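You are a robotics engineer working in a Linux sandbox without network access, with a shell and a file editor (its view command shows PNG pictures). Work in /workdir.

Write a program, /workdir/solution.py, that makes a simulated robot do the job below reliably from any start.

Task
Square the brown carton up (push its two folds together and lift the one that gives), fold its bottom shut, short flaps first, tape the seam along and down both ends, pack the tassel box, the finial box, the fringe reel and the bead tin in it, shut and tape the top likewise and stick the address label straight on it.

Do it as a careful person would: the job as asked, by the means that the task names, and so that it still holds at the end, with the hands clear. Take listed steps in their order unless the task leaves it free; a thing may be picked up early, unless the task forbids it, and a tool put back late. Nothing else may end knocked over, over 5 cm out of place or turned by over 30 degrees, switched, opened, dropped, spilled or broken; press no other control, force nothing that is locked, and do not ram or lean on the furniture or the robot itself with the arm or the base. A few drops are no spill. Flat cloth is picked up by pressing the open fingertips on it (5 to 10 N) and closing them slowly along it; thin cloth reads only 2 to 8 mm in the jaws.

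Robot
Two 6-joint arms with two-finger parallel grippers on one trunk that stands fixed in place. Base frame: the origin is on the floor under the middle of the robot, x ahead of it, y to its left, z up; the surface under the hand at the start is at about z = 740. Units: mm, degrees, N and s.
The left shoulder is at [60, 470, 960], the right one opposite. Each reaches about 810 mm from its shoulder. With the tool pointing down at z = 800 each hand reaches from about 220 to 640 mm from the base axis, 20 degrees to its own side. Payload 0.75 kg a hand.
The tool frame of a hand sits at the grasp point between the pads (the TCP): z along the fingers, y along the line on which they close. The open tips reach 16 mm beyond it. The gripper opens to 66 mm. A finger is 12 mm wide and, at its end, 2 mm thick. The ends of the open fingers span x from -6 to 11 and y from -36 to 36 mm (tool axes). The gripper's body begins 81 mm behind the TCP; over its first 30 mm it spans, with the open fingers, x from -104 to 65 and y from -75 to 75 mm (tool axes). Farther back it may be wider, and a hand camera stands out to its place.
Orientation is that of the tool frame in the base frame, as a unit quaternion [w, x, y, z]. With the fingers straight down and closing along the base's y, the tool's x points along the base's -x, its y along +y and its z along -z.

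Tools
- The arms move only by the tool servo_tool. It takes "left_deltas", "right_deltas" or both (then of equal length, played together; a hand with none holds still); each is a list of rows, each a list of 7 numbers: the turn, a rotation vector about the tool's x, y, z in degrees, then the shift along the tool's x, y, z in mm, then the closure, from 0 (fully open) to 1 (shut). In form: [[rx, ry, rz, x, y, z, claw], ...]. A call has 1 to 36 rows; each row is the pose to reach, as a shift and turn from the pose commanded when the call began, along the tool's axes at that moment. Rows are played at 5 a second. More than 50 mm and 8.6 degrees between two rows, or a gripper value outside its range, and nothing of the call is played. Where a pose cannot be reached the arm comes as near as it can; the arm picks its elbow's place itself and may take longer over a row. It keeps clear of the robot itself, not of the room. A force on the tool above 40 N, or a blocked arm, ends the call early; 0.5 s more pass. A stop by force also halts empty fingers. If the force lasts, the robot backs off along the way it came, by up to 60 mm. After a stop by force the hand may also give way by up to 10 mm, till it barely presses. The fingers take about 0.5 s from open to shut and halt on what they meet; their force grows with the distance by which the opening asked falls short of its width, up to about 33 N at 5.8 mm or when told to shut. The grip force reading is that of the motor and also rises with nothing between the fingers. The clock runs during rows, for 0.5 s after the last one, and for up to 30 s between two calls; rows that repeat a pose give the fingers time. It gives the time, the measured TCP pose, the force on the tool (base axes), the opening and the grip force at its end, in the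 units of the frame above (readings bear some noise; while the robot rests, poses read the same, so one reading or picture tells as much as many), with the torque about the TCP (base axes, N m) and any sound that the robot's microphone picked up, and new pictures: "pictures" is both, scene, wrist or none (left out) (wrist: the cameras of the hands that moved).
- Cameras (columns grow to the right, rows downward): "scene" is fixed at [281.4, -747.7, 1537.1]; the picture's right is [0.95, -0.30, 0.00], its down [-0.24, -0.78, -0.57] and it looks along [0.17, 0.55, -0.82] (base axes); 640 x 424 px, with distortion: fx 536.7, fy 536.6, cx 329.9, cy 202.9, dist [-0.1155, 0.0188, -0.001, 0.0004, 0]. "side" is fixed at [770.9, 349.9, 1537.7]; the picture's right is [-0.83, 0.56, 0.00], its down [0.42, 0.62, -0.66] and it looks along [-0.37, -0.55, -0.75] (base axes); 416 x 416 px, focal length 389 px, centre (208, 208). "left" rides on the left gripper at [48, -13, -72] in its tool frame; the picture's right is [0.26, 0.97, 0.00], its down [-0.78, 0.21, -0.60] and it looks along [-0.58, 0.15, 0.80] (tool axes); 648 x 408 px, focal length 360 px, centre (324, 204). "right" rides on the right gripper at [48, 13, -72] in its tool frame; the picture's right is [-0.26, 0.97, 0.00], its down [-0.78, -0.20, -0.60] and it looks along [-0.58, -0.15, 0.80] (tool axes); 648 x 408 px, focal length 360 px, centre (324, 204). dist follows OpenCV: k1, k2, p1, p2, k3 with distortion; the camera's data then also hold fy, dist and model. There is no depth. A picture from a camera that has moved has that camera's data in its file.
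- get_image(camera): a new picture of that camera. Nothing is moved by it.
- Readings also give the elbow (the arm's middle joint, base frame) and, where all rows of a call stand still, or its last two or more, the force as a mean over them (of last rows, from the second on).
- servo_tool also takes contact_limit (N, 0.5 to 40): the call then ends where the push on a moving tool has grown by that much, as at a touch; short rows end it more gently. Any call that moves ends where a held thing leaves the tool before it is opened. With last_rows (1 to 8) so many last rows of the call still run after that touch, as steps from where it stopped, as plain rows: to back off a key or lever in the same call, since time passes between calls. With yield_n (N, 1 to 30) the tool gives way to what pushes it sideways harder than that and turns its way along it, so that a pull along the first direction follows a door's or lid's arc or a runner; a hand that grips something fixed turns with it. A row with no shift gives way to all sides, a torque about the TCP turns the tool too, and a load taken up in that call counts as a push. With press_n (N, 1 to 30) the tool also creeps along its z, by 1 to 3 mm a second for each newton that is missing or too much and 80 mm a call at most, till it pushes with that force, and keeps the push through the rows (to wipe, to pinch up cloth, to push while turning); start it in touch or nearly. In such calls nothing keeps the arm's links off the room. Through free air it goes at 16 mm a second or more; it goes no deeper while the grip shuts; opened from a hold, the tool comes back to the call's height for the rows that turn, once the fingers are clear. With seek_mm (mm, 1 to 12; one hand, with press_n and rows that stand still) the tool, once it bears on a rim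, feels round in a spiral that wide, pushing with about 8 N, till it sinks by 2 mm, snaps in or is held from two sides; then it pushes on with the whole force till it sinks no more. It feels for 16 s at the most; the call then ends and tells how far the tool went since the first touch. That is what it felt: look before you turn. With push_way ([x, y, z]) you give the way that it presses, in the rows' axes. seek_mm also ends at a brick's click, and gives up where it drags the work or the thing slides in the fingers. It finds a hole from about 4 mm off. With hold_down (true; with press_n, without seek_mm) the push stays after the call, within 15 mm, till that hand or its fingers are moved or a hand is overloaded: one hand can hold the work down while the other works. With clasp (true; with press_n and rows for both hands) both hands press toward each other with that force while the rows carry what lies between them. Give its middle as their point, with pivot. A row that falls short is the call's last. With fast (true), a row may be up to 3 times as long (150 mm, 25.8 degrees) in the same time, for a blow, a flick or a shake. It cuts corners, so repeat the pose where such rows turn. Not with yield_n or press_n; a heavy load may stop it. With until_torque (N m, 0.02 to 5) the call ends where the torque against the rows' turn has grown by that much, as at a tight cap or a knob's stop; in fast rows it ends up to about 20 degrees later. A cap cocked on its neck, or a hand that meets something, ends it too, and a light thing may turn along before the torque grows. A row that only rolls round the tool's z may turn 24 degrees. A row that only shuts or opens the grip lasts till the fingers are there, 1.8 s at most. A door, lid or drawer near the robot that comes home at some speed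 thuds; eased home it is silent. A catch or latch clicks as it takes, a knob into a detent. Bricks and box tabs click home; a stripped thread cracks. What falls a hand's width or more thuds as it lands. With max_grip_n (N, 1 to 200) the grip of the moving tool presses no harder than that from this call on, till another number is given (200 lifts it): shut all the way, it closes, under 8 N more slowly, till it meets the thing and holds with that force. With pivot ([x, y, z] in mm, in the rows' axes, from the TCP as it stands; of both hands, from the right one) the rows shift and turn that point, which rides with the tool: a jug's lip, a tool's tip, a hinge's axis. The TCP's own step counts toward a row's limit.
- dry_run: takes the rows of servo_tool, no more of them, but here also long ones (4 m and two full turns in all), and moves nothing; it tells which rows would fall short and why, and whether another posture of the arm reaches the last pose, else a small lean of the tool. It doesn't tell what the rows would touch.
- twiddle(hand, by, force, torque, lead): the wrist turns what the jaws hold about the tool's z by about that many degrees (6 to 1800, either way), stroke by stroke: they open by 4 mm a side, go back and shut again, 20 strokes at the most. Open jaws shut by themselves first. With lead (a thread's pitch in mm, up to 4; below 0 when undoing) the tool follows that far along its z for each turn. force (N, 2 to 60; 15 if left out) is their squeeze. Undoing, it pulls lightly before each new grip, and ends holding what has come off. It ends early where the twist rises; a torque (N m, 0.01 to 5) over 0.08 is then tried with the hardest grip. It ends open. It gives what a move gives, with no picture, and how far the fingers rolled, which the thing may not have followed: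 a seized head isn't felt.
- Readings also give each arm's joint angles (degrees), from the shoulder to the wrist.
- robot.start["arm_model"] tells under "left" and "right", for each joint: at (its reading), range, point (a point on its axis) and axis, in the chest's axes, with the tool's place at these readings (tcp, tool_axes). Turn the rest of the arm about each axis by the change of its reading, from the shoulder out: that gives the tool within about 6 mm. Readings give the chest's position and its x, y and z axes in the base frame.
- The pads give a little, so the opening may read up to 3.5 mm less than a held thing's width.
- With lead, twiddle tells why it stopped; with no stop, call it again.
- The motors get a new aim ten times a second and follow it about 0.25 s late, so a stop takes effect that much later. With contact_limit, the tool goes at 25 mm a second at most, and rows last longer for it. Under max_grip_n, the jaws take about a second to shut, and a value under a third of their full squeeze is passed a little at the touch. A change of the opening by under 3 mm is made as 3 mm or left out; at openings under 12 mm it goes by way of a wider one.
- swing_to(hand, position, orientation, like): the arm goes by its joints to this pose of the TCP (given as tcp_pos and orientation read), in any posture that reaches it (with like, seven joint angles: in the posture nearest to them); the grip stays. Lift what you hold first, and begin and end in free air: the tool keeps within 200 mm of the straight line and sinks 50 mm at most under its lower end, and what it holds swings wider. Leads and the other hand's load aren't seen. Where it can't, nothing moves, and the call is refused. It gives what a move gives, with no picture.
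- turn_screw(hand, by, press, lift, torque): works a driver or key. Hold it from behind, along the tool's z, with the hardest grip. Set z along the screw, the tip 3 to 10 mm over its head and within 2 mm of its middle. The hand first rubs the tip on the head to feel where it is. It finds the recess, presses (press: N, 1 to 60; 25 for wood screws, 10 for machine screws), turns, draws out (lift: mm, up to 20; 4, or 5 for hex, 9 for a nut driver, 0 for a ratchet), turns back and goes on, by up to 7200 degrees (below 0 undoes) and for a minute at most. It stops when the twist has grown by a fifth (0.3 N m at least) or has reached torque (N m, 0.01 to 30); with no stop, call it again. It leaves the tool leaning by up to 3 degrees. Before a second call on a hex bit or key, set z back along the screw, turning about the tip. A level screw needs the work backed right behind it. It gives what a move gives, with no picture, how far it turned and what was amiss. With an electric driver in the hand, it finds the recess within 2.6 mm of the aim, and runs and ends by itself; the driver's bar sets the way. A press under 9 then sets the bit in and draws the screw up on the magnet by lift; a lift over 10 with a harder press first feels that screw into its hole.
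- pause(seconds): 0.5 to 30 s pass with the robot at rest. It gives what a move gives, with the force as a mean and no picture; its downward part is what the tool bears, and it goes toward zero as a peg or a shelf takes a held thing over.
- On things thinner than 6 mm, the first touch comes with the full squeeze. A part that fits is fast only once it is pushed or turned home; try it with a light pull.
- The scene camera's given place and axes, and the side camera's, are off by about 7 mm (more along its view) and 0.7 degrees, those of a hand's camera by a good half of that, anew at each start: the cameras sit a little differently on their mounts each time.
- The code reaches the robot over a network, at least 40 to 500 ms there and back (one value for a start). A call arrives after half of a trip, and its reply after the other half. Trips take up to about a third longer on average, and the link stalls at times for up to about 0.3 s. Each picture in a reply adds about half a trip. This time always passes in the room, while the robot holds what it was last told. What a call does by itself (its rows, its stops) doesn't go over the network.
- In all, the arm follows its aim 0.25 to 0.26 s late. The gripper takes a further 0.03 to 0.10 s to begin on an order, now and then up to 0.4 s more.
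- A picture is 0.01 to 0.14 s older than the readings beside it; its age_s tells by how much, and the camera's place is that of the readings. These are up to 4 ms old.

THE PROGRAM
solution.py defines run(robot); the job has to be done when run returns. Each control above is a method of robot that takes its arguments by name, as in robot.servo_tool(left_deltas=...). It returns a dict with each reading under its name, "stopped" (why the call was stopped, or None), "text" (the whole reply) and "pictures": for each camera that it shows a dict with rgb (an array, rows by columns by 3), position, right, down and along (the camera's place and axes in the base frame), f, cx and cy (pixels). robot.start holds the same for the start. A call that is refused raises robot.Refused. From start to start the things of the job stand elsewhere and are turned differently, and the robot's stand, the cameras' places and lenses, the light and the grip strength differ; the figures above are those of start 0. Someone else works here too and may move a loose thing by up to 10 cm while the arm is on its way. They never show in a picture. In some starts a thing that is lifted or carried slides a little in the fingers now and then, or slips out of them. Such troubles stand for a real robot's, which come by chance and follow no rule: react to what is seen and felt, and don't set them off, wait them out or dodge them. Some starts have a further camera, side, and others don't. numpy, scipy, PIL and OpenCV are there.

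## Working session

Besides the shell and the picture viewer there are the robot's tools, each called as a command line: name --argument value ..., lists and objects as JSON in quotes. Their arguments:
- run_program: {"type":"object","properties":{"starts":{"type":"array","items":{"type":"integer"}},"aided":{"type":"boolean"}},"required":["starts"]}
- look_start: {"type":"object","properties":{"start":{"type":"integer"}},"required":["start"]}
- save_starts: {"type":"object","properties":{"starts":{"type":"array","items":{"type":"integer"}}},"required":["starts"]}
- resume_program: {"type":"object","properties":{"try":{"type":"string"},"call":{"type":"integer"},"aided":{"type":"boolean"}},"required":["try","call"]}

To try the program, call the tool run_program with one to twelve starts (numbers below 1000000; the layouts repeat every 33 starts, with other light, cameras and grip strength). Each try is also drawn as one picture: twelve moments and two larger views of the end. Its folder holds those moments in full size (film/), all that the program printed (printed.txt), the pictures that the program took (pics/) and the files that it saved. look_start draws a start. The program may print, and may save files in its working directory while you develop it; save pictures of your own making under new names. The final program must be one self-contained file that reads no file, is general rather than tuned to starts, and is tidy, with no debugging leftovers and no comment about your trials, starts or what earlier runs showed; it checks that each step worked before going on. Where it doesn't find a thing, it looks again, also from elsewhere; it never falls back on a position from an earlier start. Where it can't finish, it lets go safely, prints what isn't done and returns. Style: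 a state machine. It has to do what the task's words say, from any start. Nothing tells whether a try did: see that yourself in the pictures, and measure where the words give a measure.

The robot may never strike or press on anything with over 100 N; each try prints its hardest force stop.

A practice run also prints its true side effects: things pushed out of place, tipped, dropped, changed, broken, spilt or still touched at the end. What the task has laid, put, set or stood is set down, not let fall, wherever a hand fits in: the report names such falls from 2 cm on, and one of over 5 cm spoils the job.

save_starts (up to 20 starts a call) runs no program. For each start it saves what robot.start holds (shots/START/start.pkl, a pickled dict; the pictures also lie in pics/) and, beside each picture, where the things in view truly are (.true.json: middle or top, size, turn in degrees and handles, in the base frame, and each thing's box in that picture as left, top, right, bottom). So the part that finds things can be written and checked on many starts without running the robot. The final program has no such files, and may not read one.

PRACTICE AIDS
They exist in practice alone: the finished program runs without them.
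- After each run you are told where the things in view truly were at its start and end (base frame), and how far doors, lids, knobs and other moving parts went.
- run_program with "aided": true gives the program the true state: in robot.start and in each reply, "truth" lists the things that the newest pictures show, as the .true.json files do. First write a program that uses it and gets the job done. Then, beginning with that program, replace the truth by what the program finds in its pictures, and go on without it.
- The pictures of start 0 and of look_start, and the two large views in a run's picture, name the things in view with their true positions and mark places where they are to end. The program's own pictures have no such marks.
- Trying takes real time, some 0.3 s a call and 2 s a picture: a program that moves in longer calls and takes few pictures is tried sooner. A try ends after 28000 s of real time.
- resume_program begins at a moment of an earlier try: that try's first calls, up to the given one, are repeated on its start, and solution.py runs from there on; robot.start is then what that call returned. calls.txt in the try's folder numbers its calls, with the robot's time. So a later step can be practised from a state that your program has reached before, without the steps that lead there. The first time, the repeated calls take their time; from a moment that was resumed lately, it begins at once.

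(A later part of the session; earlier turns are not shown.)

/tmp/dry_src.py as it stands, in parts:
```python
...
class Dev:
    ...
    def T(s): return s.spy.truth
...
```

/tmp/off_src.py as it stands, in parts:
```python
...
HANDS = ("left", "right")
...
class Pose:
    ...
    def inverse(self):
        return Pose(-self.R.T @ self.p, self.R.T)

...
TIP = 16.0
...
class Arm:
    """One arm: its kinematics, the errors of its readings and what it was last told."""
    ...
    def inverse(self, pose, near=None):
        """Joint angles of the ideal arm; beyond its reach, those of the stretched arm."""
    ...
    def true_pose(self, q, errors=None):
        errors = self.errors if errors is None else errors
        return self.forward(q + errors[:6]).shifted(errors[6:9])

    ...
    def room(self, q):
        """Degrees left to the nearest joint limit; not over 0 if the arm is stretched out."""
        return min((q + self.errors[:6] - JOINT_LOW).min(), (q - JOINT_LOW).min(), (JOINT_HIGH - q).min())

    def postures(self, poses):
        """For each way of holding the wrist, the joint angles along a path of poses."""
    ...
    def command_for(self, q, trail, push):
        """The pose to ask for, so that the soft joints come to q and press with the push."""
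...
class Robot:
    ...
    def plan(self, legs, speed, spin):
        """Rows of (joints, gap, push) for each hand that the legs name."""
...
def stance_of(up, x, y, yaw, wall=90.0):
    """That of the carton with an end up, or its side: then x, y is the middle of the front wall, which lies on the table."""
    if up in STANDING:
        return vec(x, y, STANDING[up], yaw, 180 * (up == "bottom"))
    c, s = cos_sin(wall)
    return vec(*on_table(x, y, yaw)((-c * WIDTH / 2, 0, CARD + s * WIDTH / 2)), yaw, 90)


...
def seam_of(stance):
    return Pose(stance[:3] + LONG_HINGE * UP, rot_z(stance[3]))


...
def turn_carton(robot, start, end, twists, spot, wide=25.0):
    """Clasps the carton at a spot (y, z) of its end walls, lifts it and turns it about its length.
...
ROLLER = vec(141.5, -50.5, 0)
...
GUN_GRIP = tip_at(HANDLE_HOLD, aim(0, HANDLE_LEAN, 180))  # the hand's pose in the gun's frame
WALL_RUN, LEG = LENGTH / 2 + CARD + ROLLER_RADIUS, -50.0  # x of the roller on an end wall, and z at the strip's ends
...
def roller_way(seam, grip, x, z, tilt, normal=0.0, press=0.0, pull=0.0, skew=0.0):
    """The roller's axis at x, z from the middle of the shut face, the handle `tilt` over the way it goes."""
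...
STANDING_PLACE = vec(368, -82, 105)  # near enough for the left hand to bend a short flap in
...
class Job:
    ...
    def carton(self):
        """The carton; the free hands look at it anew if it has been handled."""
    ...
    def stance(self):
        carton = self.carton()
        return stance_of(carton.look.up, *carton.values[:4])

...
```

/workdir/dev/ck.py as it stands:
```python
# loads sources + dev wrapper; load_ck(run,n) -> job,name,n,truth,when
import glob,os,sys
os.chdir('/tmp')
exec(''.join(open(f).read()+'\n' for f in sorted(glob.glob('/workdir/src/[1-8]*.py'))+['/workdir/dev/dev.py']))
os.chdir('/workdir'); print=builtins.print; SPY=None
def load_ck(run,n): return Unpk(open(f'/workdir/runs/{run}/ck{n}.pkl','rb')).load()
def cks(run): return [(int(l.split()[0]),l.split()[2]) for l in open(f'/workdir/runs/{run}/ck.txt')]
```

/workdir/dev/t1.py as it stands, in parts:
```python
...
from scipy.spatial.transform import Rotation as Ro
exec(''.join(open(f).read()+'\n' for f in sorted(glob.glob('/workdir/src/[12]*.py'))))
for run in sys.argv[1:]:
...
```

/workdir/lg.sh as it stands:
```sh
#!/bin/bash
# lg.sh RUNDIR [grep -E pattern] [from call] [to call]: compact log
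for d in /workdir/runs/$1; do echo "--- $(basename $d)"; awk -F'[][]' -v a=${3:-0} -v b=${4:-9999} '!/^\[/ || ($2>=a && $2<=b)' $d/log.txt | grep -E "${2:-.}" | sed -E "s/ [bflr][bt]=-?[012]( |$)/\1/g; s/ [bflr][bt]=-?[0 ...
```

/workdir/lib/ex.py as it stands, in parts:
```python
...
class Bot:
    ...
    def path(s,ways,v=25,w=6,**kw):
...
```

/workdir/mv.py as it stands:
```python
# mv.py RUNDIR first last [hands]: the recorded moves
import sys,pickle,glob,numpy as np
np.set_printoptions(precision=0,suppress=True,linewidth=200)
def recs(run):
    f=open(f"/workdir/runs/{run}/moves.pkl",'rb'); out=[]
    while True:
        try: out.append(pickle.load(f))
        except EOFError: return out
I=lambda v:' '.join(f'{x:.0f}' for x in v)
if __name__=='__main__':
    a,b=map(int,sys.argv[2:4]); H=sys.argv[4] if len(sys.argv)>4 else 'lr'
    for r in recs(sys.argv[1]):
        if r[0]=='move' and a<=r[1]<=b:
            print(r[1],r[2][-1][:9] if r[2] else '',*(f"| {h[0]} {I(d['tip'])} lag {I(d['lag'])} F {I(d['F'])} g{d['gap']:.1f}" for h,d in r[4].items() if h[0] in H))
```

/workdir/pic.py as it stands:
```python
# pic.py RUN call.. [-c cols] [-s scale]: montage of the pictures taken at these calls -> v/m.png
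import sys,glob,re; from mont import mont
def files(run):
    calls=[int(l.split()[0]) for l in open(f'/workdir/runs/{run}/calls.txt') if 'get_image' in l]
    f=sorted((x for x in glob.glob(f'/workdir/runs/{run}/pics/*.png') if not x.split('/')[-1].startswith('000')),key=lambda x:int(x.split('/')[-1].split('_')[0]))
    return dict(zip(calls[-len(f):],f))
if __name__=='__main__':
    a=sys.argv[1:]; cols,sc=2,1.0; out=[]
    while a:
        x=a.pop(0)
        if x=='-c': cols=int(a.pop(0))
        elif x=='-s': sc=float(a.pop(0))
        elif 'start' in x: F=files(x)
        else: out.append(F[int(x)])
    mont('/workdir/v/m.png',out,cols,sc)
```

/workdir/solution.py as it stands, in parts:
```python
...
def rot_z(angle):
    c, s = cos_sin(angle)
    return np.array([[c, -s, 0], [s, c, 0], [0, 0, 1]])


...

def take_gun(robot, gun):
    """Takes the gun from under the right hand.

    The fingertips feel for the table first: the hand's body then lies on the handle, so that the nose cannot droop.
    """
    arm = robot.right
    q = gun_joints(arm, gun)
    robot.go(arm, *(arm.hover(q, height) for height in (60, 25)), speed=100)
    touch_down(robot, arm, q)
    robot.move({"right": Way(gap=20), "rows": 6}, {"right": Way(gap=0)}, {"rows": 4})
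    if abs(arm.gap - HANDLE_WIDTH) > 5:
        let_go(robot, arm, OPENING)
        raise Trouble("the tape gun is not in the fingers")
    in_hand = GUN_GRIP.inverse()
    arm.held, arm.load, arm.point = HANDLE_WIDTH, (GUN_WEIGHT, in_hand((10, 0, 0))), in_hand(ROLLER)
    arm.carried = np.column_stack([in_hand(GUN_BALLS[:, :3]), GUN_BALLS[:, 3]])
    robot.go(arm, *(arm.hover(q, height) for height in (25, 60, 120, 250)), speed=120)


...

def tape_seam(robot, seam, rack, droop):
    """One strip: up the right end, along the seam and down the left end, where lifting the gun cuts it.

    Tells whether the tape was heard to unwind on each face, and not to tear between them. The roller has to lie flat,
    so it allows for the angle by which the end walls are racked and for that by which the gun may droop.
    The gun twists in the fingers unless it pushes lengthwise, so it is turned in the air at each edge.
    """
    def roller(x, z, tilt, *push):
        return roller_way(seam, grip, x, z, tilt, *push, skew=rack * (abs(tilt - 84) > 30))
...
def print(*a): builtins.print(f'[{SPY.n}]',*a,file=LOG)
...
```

```bash
cd /workdir; cat > dev/t5.py <<'EOF'
import sys,os; sys.path.insert(0,'/workdir'); from mv import *
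exec(''.join(open(f).read()+'\n' for f in sorted(glob.glob('/workdir/src/[12]*.py'))))
for d in sorted(glob.glob('/workdir/runs/'+sys.argv[1])):
    run=os.path.basename(d); R=[r for r in recs(run) if r[0]=='move' and r[2]]; out=[]
    log=open(d+'/log.txt').read().split('\n'); heard={int(l[1:l.index(']')]):''.join(w[0] for w in l.split('heard: ')[1].strip("']").split(', ')) for l in log if 'heard' in l}
    low=None; P=[]
    for r in R+[('move',0,('x',))]:
        if r[2][-1]=='take_gun' and r[4]['right']['tip'][2]<765 and r[4]['right']['gap']<30: low=r[4]['right']
        if r[2][-1]=='tape_seam': P.append(r)
        elif P:
            Q=rot_z(-135); W=[p for p in P if abs((Q@p[4]['right']['push'])[0])>4]; T=[p for p in P if p[4]['right']['push'][2]<-4]
            out.append(f"z{low['tip'][2]:.1f}/{low['lag'][2]:.0f} "+' '.join(f"{(Q@p[4]['right']['lag'])[0]:.0f}{heard.get(p[1],'')}" for p in W)+f" top{T[0][4]['right']['lag'][2]:.0f}"); P=[]
    print(run[9:],' | '.join(out[:int(sys.argv[2])]))
EOF
python3 dev/t5.py '068_*' 4; echo; python3 dev/t5.py '070_*' 2; ./lg.sh '069_*' ' G ' | cut -c1-140 | head -14; grep -n "HANDLE_HOLD, HANDLE_LEAN" runs/068_start18/solution.py runs/069_*/solution.py | head -2
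```

```text
0 z754.1/0 4 3 -1 -2 -3 top-1 | z754.1/0 3r 2r -1r -3r -5r top1 | z755.9/2 2rsr 2r 4r 1r -0sr top-1

10 z744.6/1 7r 7r -5r -7 -7 top1 | z744.5/1 7r 6r -4 -8 -8 top2
12 z741.8/1 5r 3r -4 -8 -10 top2 | z741.7/1 6r 5r -5r -10 -11 top-1
13 z742.7/0 7r 6r -5 -8 -10 top0 | z743.3/1 7r 6r -4r -9 -10 top-1
14 z743.4/2 7r 6 -5 -10 -12 top-1 | z743.4/1 7r 6 -5r -8 -10 top-2
19 z749.5/2 7 6 -8 -12 -13 top2 | z749.1/-0 6 5r -7r -9 -9 top6
2 z741.4/1 9 6r -4r -6r -7 top3 | z741.5/1 9 7 -3 -4 -5 top2
20 z741.6/2 6r 4r -8 -12 -14 top1 | z741.9/2 5r 3r -6r -10 -12 top1
21 z742.1/1 8r 7r -3r -6r -9 top1 | z742.2/1 8rsr 6r -1r -5r -8sr top5
4 
6 z744.6/1 7r 6r -6 -11 -13 top2 | z744.9/-0 6r 7r -4r -8 -9 top3
7 z741.9/1 9r 8 -5 -6 -8 top-4 | z742.0/2 8 4r -8 -10 -11 top4
8 z740.5/2 8r 7 -9 -13 -14 top-0 | z741.0/2 7r 5r -4 -9 -10 top-0
--- 069_start19
40 G low 436.0 -531.0 770.0 4.0 off -14.5 -4.8 -5.2 tilt 2 pred 0.9 gap 66.0 lag 1.1 -0.2 5.9 Fz 28
42 G low 436.0 -531.0 770.0 4.0 off -14.5 -4.8 -5.2 tilt 2 pred 0.9 gap 66.0 lag 1.1 -0.2 5.9 Fz 28
45 G low 436.0 -528.0 769.0 4.0 off -14. -2.6 -8.8 tilt 0 pred 0.3 gap 22.0 lag 0.6 0.6 2.8 Fz -4
47 G low 436.0 -528.0 769.0 4.0 off -14. -2.6 -8.8 tilt 0 pred 0.3 gap 22.0 lag 0.6 0.6 2.8 Fz -4
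51 G UP48 435.0 -214.0 1210.0 -54.0 off 2.8 6.6 6.8 tilt 90 pred 89.9 gap 22.0 lag 3.5 -2.9 -2. Fz -18
63 G low 443.0 -532.0 769.0 2.0 off -13.9 -4.3 -7.1 tilt 0 pred 1.4 gap 66.0 lag 4.1 -0.9 6.3 Fz 24
65 G low 443.0 -532.0 769.0 2.0 off -13.9 -4.3 -7.1 tilt 0 pred 1.4 gap 66.0 lag 4.1 -0.9 6.3 Fz 24
68 G low 443.0 -530.0 769.0 1.0 off -8.9 -4.1 -4.8 tilt 0 pred 0.4 gap 22.0 lag -1.4 0.6 -1.4 Fz -4
70 G low 443.0 -530.0 769.0 1.0 off -8.9 -4.1 -4.8 tilt 0 pred 0.4 gap 22.0 lag -1.4 0.6 -1.4 Fz -4
74 G UP45 430.0 -215.0 1206.0 -44.0 off 6.9 6.1 10.2 tilt 90 pred 89.6 gap 21.8 lag 1. -2.7 -2.2 Fz -13
136 G low 446.0 -531.0 770.0 2.0 off -13.6 -5. -3.7 tilt 2 pred 0.5 gap 66.0 lag -1. -1. 4.5 Fz 34
138 G low 446.0 -531.0 770.0 2.0 off -13.6 -5. -3.7 tilt 2 pred 0.5 gap 66.0 lag -1. -1. 4.5 Fz 34
140 G low 446.0 -531.0 770.0 2.0 off -13.6 -5. -3.7 tilt 2 pred 0.5 gap 66.0 lag -1. -1. 4.5 Fz 34
runs/068_start18/solution.py:1306:HANDLE_HOLD, HANDLE_LEAN = (-34, -17, -15), 48.0  # the hand's body then lies on the handle, so that the nose cannot droop
runs/069_start19/solution.py:1306:HANDLE_HOLD, HANDLE_LEAN = (-41, -17, -24), 48.0  # the fingertips on the tableTraceback (most recent call last):
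  File "/workdir/dev/t5.py", line 12, in <module>
    out.append(f"z{low['tip'][2]:.1f}/{low['lag'][2]:.0f} "+' '.join(f"{(Q@p[4]['right']['lag'])[0]:.0f}{heard.get(p[1],'')}" for p in W)+f" top{T[0][4]['right']['lag'][2]:.0f}"); P=[]
                                                                                                                                                 ~^^^
IndexError: list index out of range
```

```bash
cd /workdir; sed -i 's/+f" top{T\[0\]\[4\]\[.right.\]\[.lag.\]\[2\]:.0f}")/+(f" top{T[0][4][\x27right\x27][\x27lag\x27][2]:.0f}" if T else ""))/' dev/t5.py; python3 dev/t5.py '068_*' 4; ./lg.sh '069_*' ' G UP' | cut -c1-140; ./lg.sh '070_start20' '.' 185 190 | cut -c1-200; python3 mv.py 070_start20 182 188 r;  python3 mv.py 070_start21 308 316 r; python3 mv.py 070_start7 552 560 r
```

```text
0 z754.1/0 4 3 -1 -2 -3 top-1 | z754.1/0 3r 2r -1r -3r -5r top1 | z755.9/2 2rsr 2r 4r 1r -0sr top-1
11 z755.0/1 0r -9r | z753.5/-1 4r 3r 0r -1r -3 top-2 | z754.0/-0 5rsr 4r -1r -3r -3r top-3
18 z752.4/-2 3r 2r -2r -3r -3r top2 | z752.7/-1 3rsr 1r -1r -2r -2 top2
19 z754.4/0 3r 4r -5r -6 -5r top-2 | z753.0/-1 3r 3r -2r -2r -2r top-3 | z754.6/1 3rsr 4r -3r -4r -4r top-4
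2 z753.8/-0 5 4 -3r -4r -6r top-0 | z754.7/1 5 3 -1 -3 -5 top2 | z752.6/-1 8 7 1 -1 -2 top-5 | z754.7/1 5 3 -1 -3 -4s top0
20 z753.1/-1 -1 -3 -1 -3r -4 top2 | z752.9/-1 -3 -6r -10 -11 -12 top2 | z753.6/-0 -0 -2 -3 -3 -4 top5 | z753.8/-0 1rsr 1r -1r -2r -4rsr top-0
21 z752.5/-1 5 3 -3r -5r -6r top2 | z752.6/-1 5 3 -2 -4r -6r top3 | z752.2/-2 4 2 -3 -4 -5r top1
3 z753.5/-0 5r 3r -4 -5 -7 top3 | z752.6/-1 5r 3 -5 -6 -7 top5 | z753.8/-0 6r 4r -4 -6r -7 top3 | z752.9/-1 5rsr 4r -3r -6r -6sr top1
5 z753.6/-0 3r 2r -1r -2r -3r top1 | z753.9/-0 3rsr 2r -0r -1r -3r top-1
9 z755.2/1 7r 8r 2r 0r -1r top-4 | z754.7/1 5rsr 6r 0r -1r -3r top-3
--- 069_start19
51 G UP48 435.0 -214.0 1210.0 -54.0 off 2.8 6.6 6.8 tilt 90 pred 89.9 gap 22.0 lag 3.5 -2.9 -2. Fz -18
74 G UP45 430.0 -215.0 1206.0 -44.0 off 6.9 6.1 10.2 tilt 90 pred 89.6 gap 21.8 lag 1. -2.7 -2.2 Fz -13
167 G UP48 431.0 -215.0 1212.0 -67.0 off 2.5 7.1 11.5 tilt 88 pred 89.7 gap 22.0 lag 2.7 -1.5 -0.6 Fz -16
--- 069_start2
37 G UP48 428.0 -197.0 1214.0 -79.0 off -0.5 -4.3 3. tilt 87 pred 89.8 gap 21.8 lag 0.3 2.9 -0.3 Fz -16
56 G UP45 430.0 -198.0 1206.0 -43.0 off 3.2 -4.9 0.8 tilt 90 pred 89.8 gap 21.8 lag 0.8 0.3 -4.5 Fz -15
75 G UP51 435.0 -192.0 1215.0 -59.0 off -1.4 -3.8 -6.7 tilt 89 pred 90.0 gap 21.8 lag 0.6 1.7 -0.4 Fz -17
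--- 069_start20
39 G UP48 430.0 -208.0 1211.0 -72.0 off 1.3 3.6 6.6 tilt 87 pred 89.9 gap 21.7 lag -0.5 1.3 -1.8 Fz -17
58 G UP45 432.0 -206.0 1212.0 -48.0 off 0.8 3.9 5.1 tilt 90 pred 89.7 gap 21.7 lag 0.2 1.9 -1.6 Fz -17
91 G UP48 430.0 -208.0 1214.0 -71.0 off 0. 4. 6.6 tilt 87 pred 89.9 gap 21.7 lag -0.3 0.9 -0.4 Fz -16
114 G UP45 432.0 -208.0 1212.0 -49.0 off 0.6 3.7 5.3 tilt 90 pred 89.6 gap 21.7 lag 0.9 -1.2 -2.1 Fz -12
151 G UP48 430.0 -209.0 1212.0 -70.0 off -0.1 4.2 6.4 tilt 88 pred 89.8 gap 21.7 lag -0.4 -0.4 -2.7 Fz -16
178 G UP45 437.0 -202.0 1212.0 -20.0 off -0.1 2.7 -2.3 tilt 93 pred 89.6 gap 21.7 lag 0.6 -0.3 -2.5 Fz -16
219 G UP48 430.0 -209.0 1211.0 -72.0 off 0.8 3.7 7. tilt 88 pred 90.0 gap 21.7 lag 0.2 0.1 -2.6 Fz -16
250 G UP45 432.0 -208.0 1211.0 -46.0 off 1. 4.3 5.5 tilt 90 pred 89.9 gap 21.7 lag 0.5 0.9 -2.3 Fz -15
313 G UP48 429.0 -208.0 1211.0 -74.0 off 1.3 2.9 7.3 tilt 87 pred 89.6 gap 21.7 lag -0.6 0.2 -2.1 Fz -17
348 G UP45 431.0 -208.0 1211.0 -48.0 off -0.9 4.1 5.5 tilt 90 pred 89.6 gap 21.7 lag -0.9 0.2 -4.3 Fz -15
397 G UP48 429.0 -209.0 1214.0 -70.0 off -0.7 4.2 7.7 tilt 88 pred 90.0 gap 21.7 lag -0.7 1.1 -1.1 Fz -18
436 G UP45 434.0 -203.0 1211.0 -29.0 off 1.3 3. -0.7 tilt 92 pred 89.6 gap 22.0 lag -1.6 -0.1 -2.1 Fz -11
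489 G UP48 430.0 -208.0 1213.0 -73.0 off -0.7 3.7 7.4 tilt 87 pred 89.7 gap 21.7 lag -0. 1.2 -2. Fz -16
532 G UP45 437.0 -201.0 1212.0 -14.0 off -0.2 3.1 -3.1 tilt 94 pred 89.8 gap 21.7 lag -0. 0.6 -2.6 Fz -15
--- 069_start21
38 G UP48 429.0 -198.0 1208.0 -59.0 off 2.7 -4.9 1. tilt 89 pred 89.6 gap 21.8 lag -0.2 0.1 -3.1 Fz -18
57 G UP45 428.0 -197.0 1211.0 -38.0 off -0.2 -5.4 2.1 tilt 91 pred 89.9 gap 21.8 lag 0.3 2. -2.8 Fz -16
90 G UP48 429.0 -199.0 1211.0 -62.0 off -0.6 -4.8 2.2 tilt 89 pred 89.7 gap 21.8 lag 1.1 -0.3 -3.4 Fz -17
113 G UP45 432.0 -197.0 1211.0 -33.0 off 0.3 -4.3 -1.3 tilt 92 pred 89.8 gap 21.8 lag 0.5 1. -2.2 Fz -17
150 G UP48 432.0 -196.0 1214.0 -50.0 off -2.6 -5.3 -1.9 tilt 90 pred 89.6 gap 21.8 lag 0.7 0.1 -2.1 Fz -18
177 G UP45 432.0 -197.0 1211.0 -28.0 off -0.5 -5.2 -1.9 tilt 92 pred 89.5 gap 21.8 lag 0.3 -0.8 -3. Fz -16
218 G UP48 429.0 -198.0 1211.0 -60.0 off -0.8 -5.6 2.1 tilt 89 pred 89.7 gap 21.8 lag 1.5 0.1 -3.5 Fz -17
249 G UP45 428.0 -198.0 1211.0 -41.0 off 0.4 -6.1 1.8 tilt 91 pred 89.8 gap 21.8 lag 0.5 0.2 -2.1 Fz -16
294 G UP48 428.0 -198.0 1211.0 -61.0 off -0.8 -5.7 2.4 tilt 89 pred 89.8 gap 21.8 lag 1. 0.5 -3.4 Fz -18
329 G UP45 429.0 -198.0 1211.0 -38.0 off -1.2 -5.6 1.5 tilt 91 pred 89.7 gap 21.8 lag 0.4 0.3 -3.7 Fz -17
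364 G UP51 435.0 -191.0 1212.0 -41.0 off -1.3 -5.5 -8.1 tilt 91 pred 89.6 gap 21.8 lag -0.7 0.6 -2.8 Fz -19
--- 070_start20
187 ! take_gun stopped in row 2 right hand: the force on the tool passed its limit at 41 N the readings are from after the stop; 
187 tape: stopped in row 2 right hand: the force on the tool passed its limit at 41 N the readings are from after the stop; 
183 take_gun | r 384 -527 766 lag -1 -1 -1 F -5 2 5 g66.1
184 take_gun | r 386 -526 748 lag 1 0 -0 F -3 2 4 g66.1
185 take_gun | r 385 -525 742 lag 0 1 -1 F -4 1 5 g66.1
186 take_gun | r 386 -525 741 lag 1 0 3 F -13 -2 19 g65.5
187 take_gun | r 386 -526 742 lag 0 0 0 F -3 1 -1 g65.8
188  | r 371 -532 753 lag -1 0 -2 F 4 -1 -7 g66.1
308 take_gun | r 507 -490 766 lag -2 -0 -1 F -7 2 4 g66.0
309 take_gun | r 508 -491 747 lag -1 -1 -1 F -8 1 4 g66.0
310 take_gun | r 508 -490 742 lag -1 -0 -1 F -6 2 6 g66.0
311 take_gun | r 512 -490 743 lag 3 0 5 F -8 1 12 g66.0
312 take_gun | r 509 -491 741 lag 1 -1 -1 F 2 0 -8 g66.0
313 take_gun | r 511 -491 743 lag 2 -1 1 F 2 1 -1 g21.8
314 take_gun | r 514 -492 839 lag 0 0 0 F -1 1 -1 g0.0
315  | r 495 -494 844 lag -3 1 -6 F 7 -1 -7 g0.0
316  | r 494 -494 845 lag -4 1 -6 F 6 -0 -6 g0.0
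552 take_gun | r 458 -546 747 lag -1 -1 -1 F -4 1 6 g66.0
553 take_gun | r 458 -545 743 lag -1 -0 -0 F -4 1 5 g66.0
554 take_gun | r 459 -545 741 lag 1 -1 3 F -10 3 16 g66.0
555 take_gun | r 462 -546 741 lag 3 -1 8 F -15 1 24 g66.0
556 take_gun | r 462 -546 742 lag 3 -2 2 F 6 -0 -6 g66.0
557 take_gun | r 460 -546 742 lag 1 -1 2 F 2 2 1 g21.7
558 take_gun | r 464 -547 946 lag 0 0 0 F 1 -0 -0 g0.0
559  | r 444 -543 947 lag -1 3 -6 F 7 -1 -5 g0.0
560  | r 443 -543 947 lag -2 3 -6 F 6 0 -5 g0.0
```

```bash
cd /workdir
cat > /tmp/c.py <<'EOF'
exec(open('/workdir/dev/off.py').read())
a=Arm('right'); seam=seam_of(stance_of('bottom',391,-162,135)); a.point=GUN_GRIP.inverse()(ROLLER); a.load=(4.5,GUN_GRIP.inverse()((10,0,0)))
for x,z,t,n in ((-WALL_RUN,LEG,132,0),(-WALL_RUN,0,144,0),(0,12,80,90),(WALL_RUN,-4,18,180),(WALL_RUN,LEG,28,180)):
    w=roller_way(seam,GUN_GRIP,x,z,t,n,6); q=max((tr[0] for tr in a.postures([w.pose])),key=lambda q:q[4])
    print(x,z,q,seam.R.T@(a.command_for(q,np.zeros(6),w.push)(a.point)-a.command_for(q,np.zeros(6),0*w.push)(a.point)))
EOF
python3 /tmp/c.py; ./lg.sh '070_start4' '.' 95 152 | cut -c1-190; python3 mv.py 070_start4 118 135; sed -n 125,133p runs/070_start4/calls.txt | cut -c1-250
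```

```text
-135.5 -50.0 [ -5.9  35.7  66.5  59.6  79.1 -45.9] [22.2 -2.8  5.9]
-135.5 0 [ -8.6  44.1  52.6  65.3  89.5 -34.4] [19.  -2.2  5.1]
0 12 [ 46.6  -6.3  94.1 -11.1  47.5   1.6] [ 0.7  5.  -7.8]
135.5 -4 [ 97.6  42.9  62.2 -76.2  92.6  29.1] [-18.1  -0.2   4.2]
135.5 -50.0 [ 95.7  37.7  70.7 -70.9  85.9  38.7] [-20.5  -0.3   5.3]
--- 070_start4
95 see carton 386.3 -232.9 97.2 19.2 off 1.2 1. 0.6
104 after square_carton: lying 380 -231 94 lt=1 lw=72
104 == square_up bottom t=197
107 see carton 374.2 -235.9 92.5 71.7 off 1.2 2. -0.1
107 == stand_up bottom t=204
114 after turn_carton: tilted 314 -91 110 z861 t64 lt=1 lw=84
114 == stand_up bottom t=225
119 see carton NOT FOUND off None tilted 314 -91 110 z861 t64 lb=0 lw=84
121 see carton NOT FOUND off None tilted 314 -91 110 z861 t64 lb=0 lw=84
123 see carton NOT FOUND off None tilted 314 -91 110 z861 t64 lt=1 lw=84
125 see carton 443.4 -101.7 -1.8 73.1 off None tilted 314 -91 110 z861 t64 lt=1 lw=84
128 ! turn_carton "right hand out of reach approached as far as the arm can: row 11 row 11: the arm would meet the robots body; short by 22.0 mm and 5
129 REFUSED swing_to it found no way there; nothing moved
131 after turn_carton: lying 355 -51 101 z744 t3 bb=53 lb=-18 lw=85 rb=-3
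131 stand_up: the right arm cannot swing: it found no way there; nothing moved
136 == stand_up bottom t=261
141 see carton NOT FOUND off None lying 355 -51 101 bb=40 lb=-18 lw=84
141 VISION FAIL carton 355. -51. 101. 84.4
143 see carton NOT FOUND off None lying 355 -51 101 bb=40 lb=-18 lw=84
143 VISION FAIL carton 355. -51. 101. 84.4
145 see carton NOT FOUND off None lying 355 -51 101 bb=40 lb=-18 lw=84
145 VISION FAIL carton 355. -51. 101. 84.4
147 see carton NOT FOUND off None lying 355 -51 101 bb=40 lb=-18 lw=84
147 VISION FAIL carton 355. -51. 101. 84.4
149 see carton 436.9 -54.6 10.9 65.3 off 88.8 3.3 -88.7
149 VISION FAIL carton 355. -51. 101. 84.4
151 after turn_carton: lying 355 -51 101 bb=40 lb=-18 lw=84
151 stand_up: the left arm cannot reach 342. 64. 909.
120 look_from | l 285 57 1127 lag 1 -0 -0 F -1 11 -5 g65.9 | r 338 -365 1151 lag 1 0 1 F 4 -0 0 g65.9
122 look_from | l 287 311 1121 lag -2 -1 1 F 3 -7 4 g65.9 | r 338 -365 1151 lag 1 0 1 F 3 1 0 g65.9
124 look_from | l 463 263 1121 lag 1 -1 -1 F -8 6 -6 g65.9 | r 338 -365 1152 lag 0 0 2 F 3 -0 1 g65.9
126 turn_cart | l 464 262 1122 lag 2 -2 1 F -4 2 -2 g65.9 | r 439 -12 1082 lag -0 1 18 F -0 -2 10 g65.2
128 turn_cart | l 464 263 1122 lag 3 -1 1 F -3 1 -2 g65.9 | r 268 -64 902 lag 15 17 57 F 0 1 5 g65.9
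132  | l 456 259 1136 lag 1 0 -3 F -5 5 -6 g65.9 | r 266 -62 958 lag 18 2 54 F -1 9 -4 g65.9
133  | l 456 258 1136 lag 2 -0 -2 F -6 7 -6 g65.9 | r 266 -62 958 lag 18 2 54 F -1 8 -5 g65.9
135  | l 456 258 1137 lag 0 -0 1 F 3 -3 2 g65.9 | r 267 -67 997 lag 19 -3 54 F -0 8 -5 g65.9
125 246.4 s get_image
126 251.4 s servo_tool
127 252.5 s swing_to
128 255.3 s servo_tool
129 255.4 s get_image
130 255.5 s get_image
131 257.3 s servo_tool
132 258.4 s servo_tool
133 259.2 s swing_to
```

```bash
cd /workdir; python3 mv.py 070_start4 96 114; ./lg.sh '070_*' 'after (square_carton|turn_carton)' | tr '\n' ';' | sed 's/--- /\n/g; s/after //g; s/_carton//g; s/  */ /g' | cut -c1-260; python3 pic.py -c 3 -s 0.7 070_start4 103 106 107 113 118 119
```

```text
96 square_ca | l 368 -93 805 lag -1 -1 2 F -7 11 3 g0.0 | r 420 -505 865 lag -0 -1 -1 F -1 -1 3 g60.1
97 square_ca | l 372 -108 740 lag 1 2 -3 F -6 8 6 g0.0 | r 416 -478 801 lag -0 -3 -1 F 9 -6 -5 g60.1
98 square_ca | l 372 -108 740 lag 1 2 -3 F -5 9 7 g0.0 | r 415 -466 828 lag 0 -4 0 F 8 -4 -5 g60.2
99 square_ca | l 372 -108 740 lag 1 2 -3 F -5 7 5 g0.0 | r 396 -311 900 lag 0 -2 -3 F -7 -3 6 g60.1
100 square_ca | l 358 -14 893 lag -1 -1 0 F 6 -9 -2 g0.0 | r 396 -311 899 lag 1 -2 -4 F -3 -3 3 g60.1
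101 square_ca | l 358 -13 892 lag -1 -0 -1 F 7 -8 -4 g0.0 | r 384 -214 867 lag 2 -10 -4 F -6 -11 7 g60.6
102 square_ca | l 358 -13 893 lag -1 -0 0 F 5 -8 -4 g0.0 | r 397 -313 969 lag 0 0 -2 F 1 1 -5 g60.1
105 look_from | l 361 30 1098 lag -1 -1 1 F -12 8 -6 g65.9 | r 353 -541 1098 lag 0 0 1 F 6 -4 2 g65.9
108 turn_cart | l 549 -24 932 lag 1 1 2 F 1 -1 4 g65.9 | r 367 -431 844 lag -1 -0 0 F 1 -2 2 g65.9
110 turn_cart | l 353 -97 845 lag -0 -1 1 F -3 7 6 g65.9 | r 366 -430 844 lag -2 0 -0 F -1 -0 2 g65.9
112 turn_cart | l 348 67 890 lag -0 -1 -1 F 4 -6 -7 g65.9 | r 426 -220 892 lag -0 1 1 F -8 -0 3 g65.9

070_start10;94 square: lying 395 -149 91 lt=-0 lw=73;102 turn: bottom 365 -81 107 lt=-0 lw=87;342 turn: top 381 -150 101 bb=90 fb=90 lb=90 lw=92 rb=90;
070_start12;104 square: lying 372 -204 104 lt=-0 lw=72;112 turn: bottom 365 -82 107 lt=-0 lw=88;361 turn: top 362 -171 102 bb=90 fb=90 lb=90 lw=92 rb=90;
070_start13;102 square: lying 376 -170 89 lt=0 lw=73;110 turn: bottom 365 -79 108 lt=0 lw=87;350 turn: top 382 -147 102 bb=90 fb=90 lb=90 lw=92 rb=90;
070_start14;110 square: lying 386 -204 96 lt=1 lw=71;120 turn: bottom 373 -84 106 lt=1 lw=88;381 turn: top 381 -163 101 bb=90 fb=90 lb=90 lw=92 rb=90;
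070_start19;68 square: lying 417 -143 110 lt=-0 lw=74;78 turn: bottom 367 -87 107 lt=-0 lw=87;312 turn: top 380 -148 100 bb=90 fb=90 lb=90 lw=91 rb=90;
070_start2;114 square: lying 378 -175 104 lt=-0 lw=73;122 turn: bottom 365 -79 107 lt=-0 lw=88;362 turn: top 382 -149 102 bb=90 fb=90 lb=90 lw=92 rb=90;
070_start20;80 square: lying 379 -114 85 lt=-0 lw=74;90 turn: bottom 367 -83 106 lt=-0 lw=89;381 turn: top 383 -94 101 bb=90 fb=90 lb=90 lw=92 rb=90;
070_start21;91 square: lying 435 -94 96 lt=0 lw=74;99 turn: bottom 371 -80 107 lb=0 lw=88;195 turn: top 389 -128 102 bb=90 fb=90 lb=90 lw=92 rb=90;
070_start4;104 square: lying 380 -231 94 lt=1 lw=72;114 turn: tilted 314 -91 110 z861 t64 lt=1 lw=84;131 turn: lying 355 -51 101 z744 t3 bb=53 lb=-18 lw=85 rb=-3;151 turn: lying 355 -51 101 bb=40 lb=-18 lw=84;167 turn: lying 355 -51 101 bb=40 lb=-18 lw=84;183 
070_start6;91 square: lying 410 -123 107 lb=0 lw=74;101 turn: bottom 371 -78 107 lt=0 lw=88;334 turn: top 386 -150 102 bb=90 fb=90 lb=90 lw=92 rb=90;
070_start7;82 square: lying 394 -150 87 lt=-0 lw=72;92 turn: bottom 368 -80 107 lt=-0 lw=88;332 turn: top 385 -150 101 bb=90 fb=90 lb=90 lw=92 rb=90;
070_start8;104 square: lying 399 -148 89 lt=0 lw=74;112 turn: bottom 361 -82 106 lt=0 lw=89;359 turn: top 378 -150 101 bb=90 fb=90 lb=90 lw=92 rb=90;
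```

View /workdir/v/m.png

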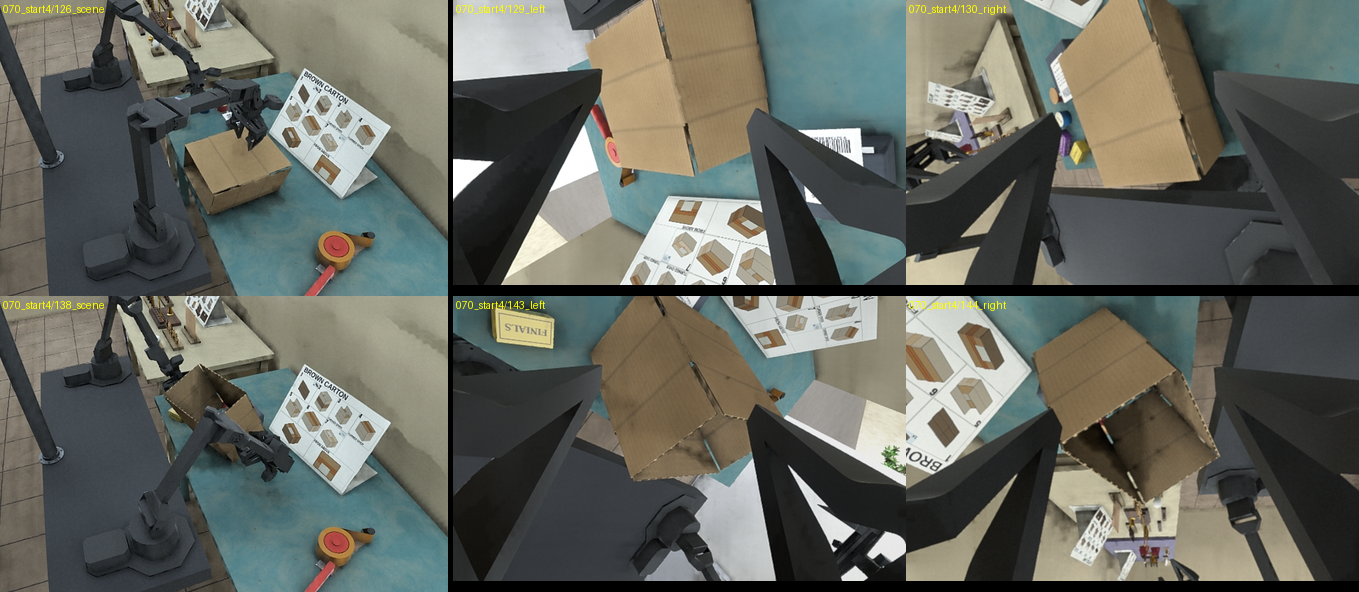

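```bash
cd /workdir; cat > dev/c1.py <<'EOF'
exec(open('/workdir/dev/ck.py').read())
for a in sys.argv[1:]:
    run,n=a.split(':'); job,name,*_=load_ck(run,int(n)); r=job.robot
    class E(Exception): pass
    def mv(*legs,**k):
        if len(legs)<8: 
            for h,w in legs[-1].items():
                if h in HANDS: r.arms[h].goal=w.pose
            return
        arms,rows=r.plan(legs,200,37)
        for row in rows[::3]: print(*(f"| {h[0]} q{row[h][0].round().astype(int)} tip{r.arms[h].true_pose(row[h][0])((0,0,TIP)).round().astype(int)} room{r.arms[h].room(row[h][0]):.0f}" for h in HANDS))
        raise E
    r.move=mv; r.swing=lambda a,q:0; print(a,job.carton().values)
    slant=abs(job.carton().values[3]-90)
    try: turn_carton.__closure__[0].cell_contents(r,job.stance(),stance_of("bottom", *STANDING_PLACE), (0, 180), (20, -15), 25 + 55 * np.tan(np.radians(slant)))
    except E: pass
    except Exception as e: traceback.print_exc()
EOF
sed -i 's/turn_carton.__closure__\[0\].cell_contents/[c.cell_contents for c in turn_carton.__closure__ if callable(c.cell_contents)][0]/' dev/c1.py; grep stand_up runs/070_start12/ck.txt | head -1; python3 dev/c1.py 070_start4:107 070_start12:$(grep stand_up runs/070_start12/ck.txt | head -1 | cut -d' ' -f1); sed -n 106,114p runs/070_start4/calls.txt; ls runs/070_start4/film
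```

```text
107 201.9 stand_up
070_start4:107 [ 374.2 -235.9   92.5   71.7]
| l q[ 52  55  89 -45 -59 -69] tip[ 353 -103  844] room15 | r q[-28  46 114  63  98 -72] tip[ 367 -423  844] room24
| l q[ 53  57  83 -44 -56 -67] tip[ 354 -124  844] room13 | r q[-25  45 116  66  97 -73] tip[ 366 -402  844] room25
| l q[ 54  59  80 -44 -54 -66] tip[ 355 -139  844] room11 | r q[-23  45 118  68  96 -74] tip[ 366 -388  844] room25
| l q[ 54  56  81 -45 -53 -65] tip[ 355 -139  859] room14 | r q[-23  42 119  68  96 -72] tip[ 366 -388  859] room28
| l q[ 54  50  83 -47 -51 -62] tip[ 355 -139  902] room20 | r q[-23  34 121  69  99 -67] tip[ 366 -388  902] room27
| l q[ 54  45  84 -49 -48 -57] tip[ 355 -139  945] room25 | r q[-23  26 122  70 101 -61] tip[ 366 -388  945] room25
| l q[ 54  39  95 -41 -48 -49] tip[ 355 -107  948] room31 | r q[-17  25 124  75  97 -43] tip[ 375 -355  948] room29
| l q[ 53  33 104 -36 -46 -38] tip[356 -75 950] room37 | r q[-11  23 123  79  93 -25] tip[ 386 -323  950] room33
| l q[ 52  28 111 -35 -44 -24] tip[356 -43 950] room42 | r q[ -5  22 121  81  88  -6] tip[ 396 -289  950] room38
| l q[ 49  23 117 -38 -43  -7] tip[357 -11 947] room47 | r q[  1  23 116  81  85  14] tip[ 406 -255  947] room41
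| l q[ 46  20 122 -43 -45  11] tip[356  22 943] room50 | r q[  6  27 109  80  84  34] tip[ 414 -220  943] room42
| l q[ 43  22 125 -45 -49  20] tip[355  43 923] room48 | r q[ 10  32 103  80  84  45] tip[ 420 -197  923] room38
| l q[ 43  26 125 -42 -53  16] tip[355  43 896] room44 | r q[ 10  36 103  80  83  41] tip[ 420 -197  896] room34
| l q[ 43  27 125 -42 -53  16] tip[355  43 891] room43 | r q[ 10  37 103  80  83  41] tip[ 420 -197  891] room33
| l q[ 41  26 128 -43 -55  15] tip[351  60 891] room44 | r q[  8  37 103  78  84  41] tip[ 424 -213  891] room33
070_start12:107 [ 375.6 -204.6  103.9   72.2]
| l q[ 57  49 104 159  66 -82] tip[329 -78 844] room16 | r q[-17  50 100  61 106 -69] tip[ 406 -389  844] room20
| l q[ 58  51  98 160  63 -81] tip[334 -99 844] room15 | r q[-15  49 103  63 104 -70] tip[ 401 -368  844] room21
| l q[ 59  52  95 160  61 -81] tip[ 337 -113  844] room15 | r q[-13  49 105  64 103 -70] tip[ 397 -354  844] room21
| l q[ 59  50  96 159  60 -80] tip[ 337 -113  859] room16 | r q[-13  46 106  64 103 -69] tip[ 397 -354  859] room23
| l q[ 59  44  98 158  56 -78] tip[ 337 -113  902] room17 | r q[-13  39 108  65 105 -64] tip[ 397 -354  902] room21
| l q[ 59  37  99 157  51 -76] tip[ 337 -113  945] room18 | r q[-13  33 109  67 107 -59] tip[ 397 -354  945] room19
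| l q[ 58  33 106 161  52 -63] tip[340 -85 948] room14 | r q[-10  30 112  71 103 -43] tip[ 401 -327  948] room23
| l q[ 57  29 112 162  51 -49] tip[344 -58 950] room13 | r q[ -6  28 113  75  97 -25] tip[ 406 -299  950] room29
| l q[ 54  25 117 159  48 -31] tip[348 -30 950] room16 | r q[ -1  26 113  77  92  -7] tip[ 410 -271  950] room34
| l q[ 51  21 121 152  47 -11] tip[351  -2 947] room23 | r q[  3  26 111  77  89  11] tip[ 415 -243  947] room37
| l q[ 46  19 124 143  48  10] tip[354  25 943] room32 | r q[  7  28 107  77  87  30] tip[ 418 -215  943] room39
| l q[ 43  21 126 138  53  20] tip[355  43 923] room37 | r q[ 10  32 104  77  86  40] tip[ 420 -197  923] room38
| l q[ 43  26 126 140  57  17] tip[355  43 896] room35 | r q[ 10  36 104  77  85  36] tip[ 420 -197  896] room34
| l q[ 43  27 125 141  57  16] tip[355  43 891] room34 | r q[ 10  36 104  77  85  36] tip[ 420 -197  891] room34
| l q[ 41  26 129 140  59  15] tip[351  60 891] room35 | r q[  8  37 103  75  86  36] tip[ 424 -213  891] room33
106 204.2 s get_image
107 204.3 s get_image
108 210.8 s servo_tool
109 211.9 s swing_to
110 214.7 s servo_tool
111 222.5 s servo_tool
112 224.7 s servo_tool
113 224.7 s get_image
114 224.8 s get_image
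00_0s.png
01_31s.png
02_68s.png
03_87s.png
04_113s.png
05_137s.png
06_168s.png
07_211s.png
08_253s.png
09_281s.png
10_319s.png
11_364s.png
```

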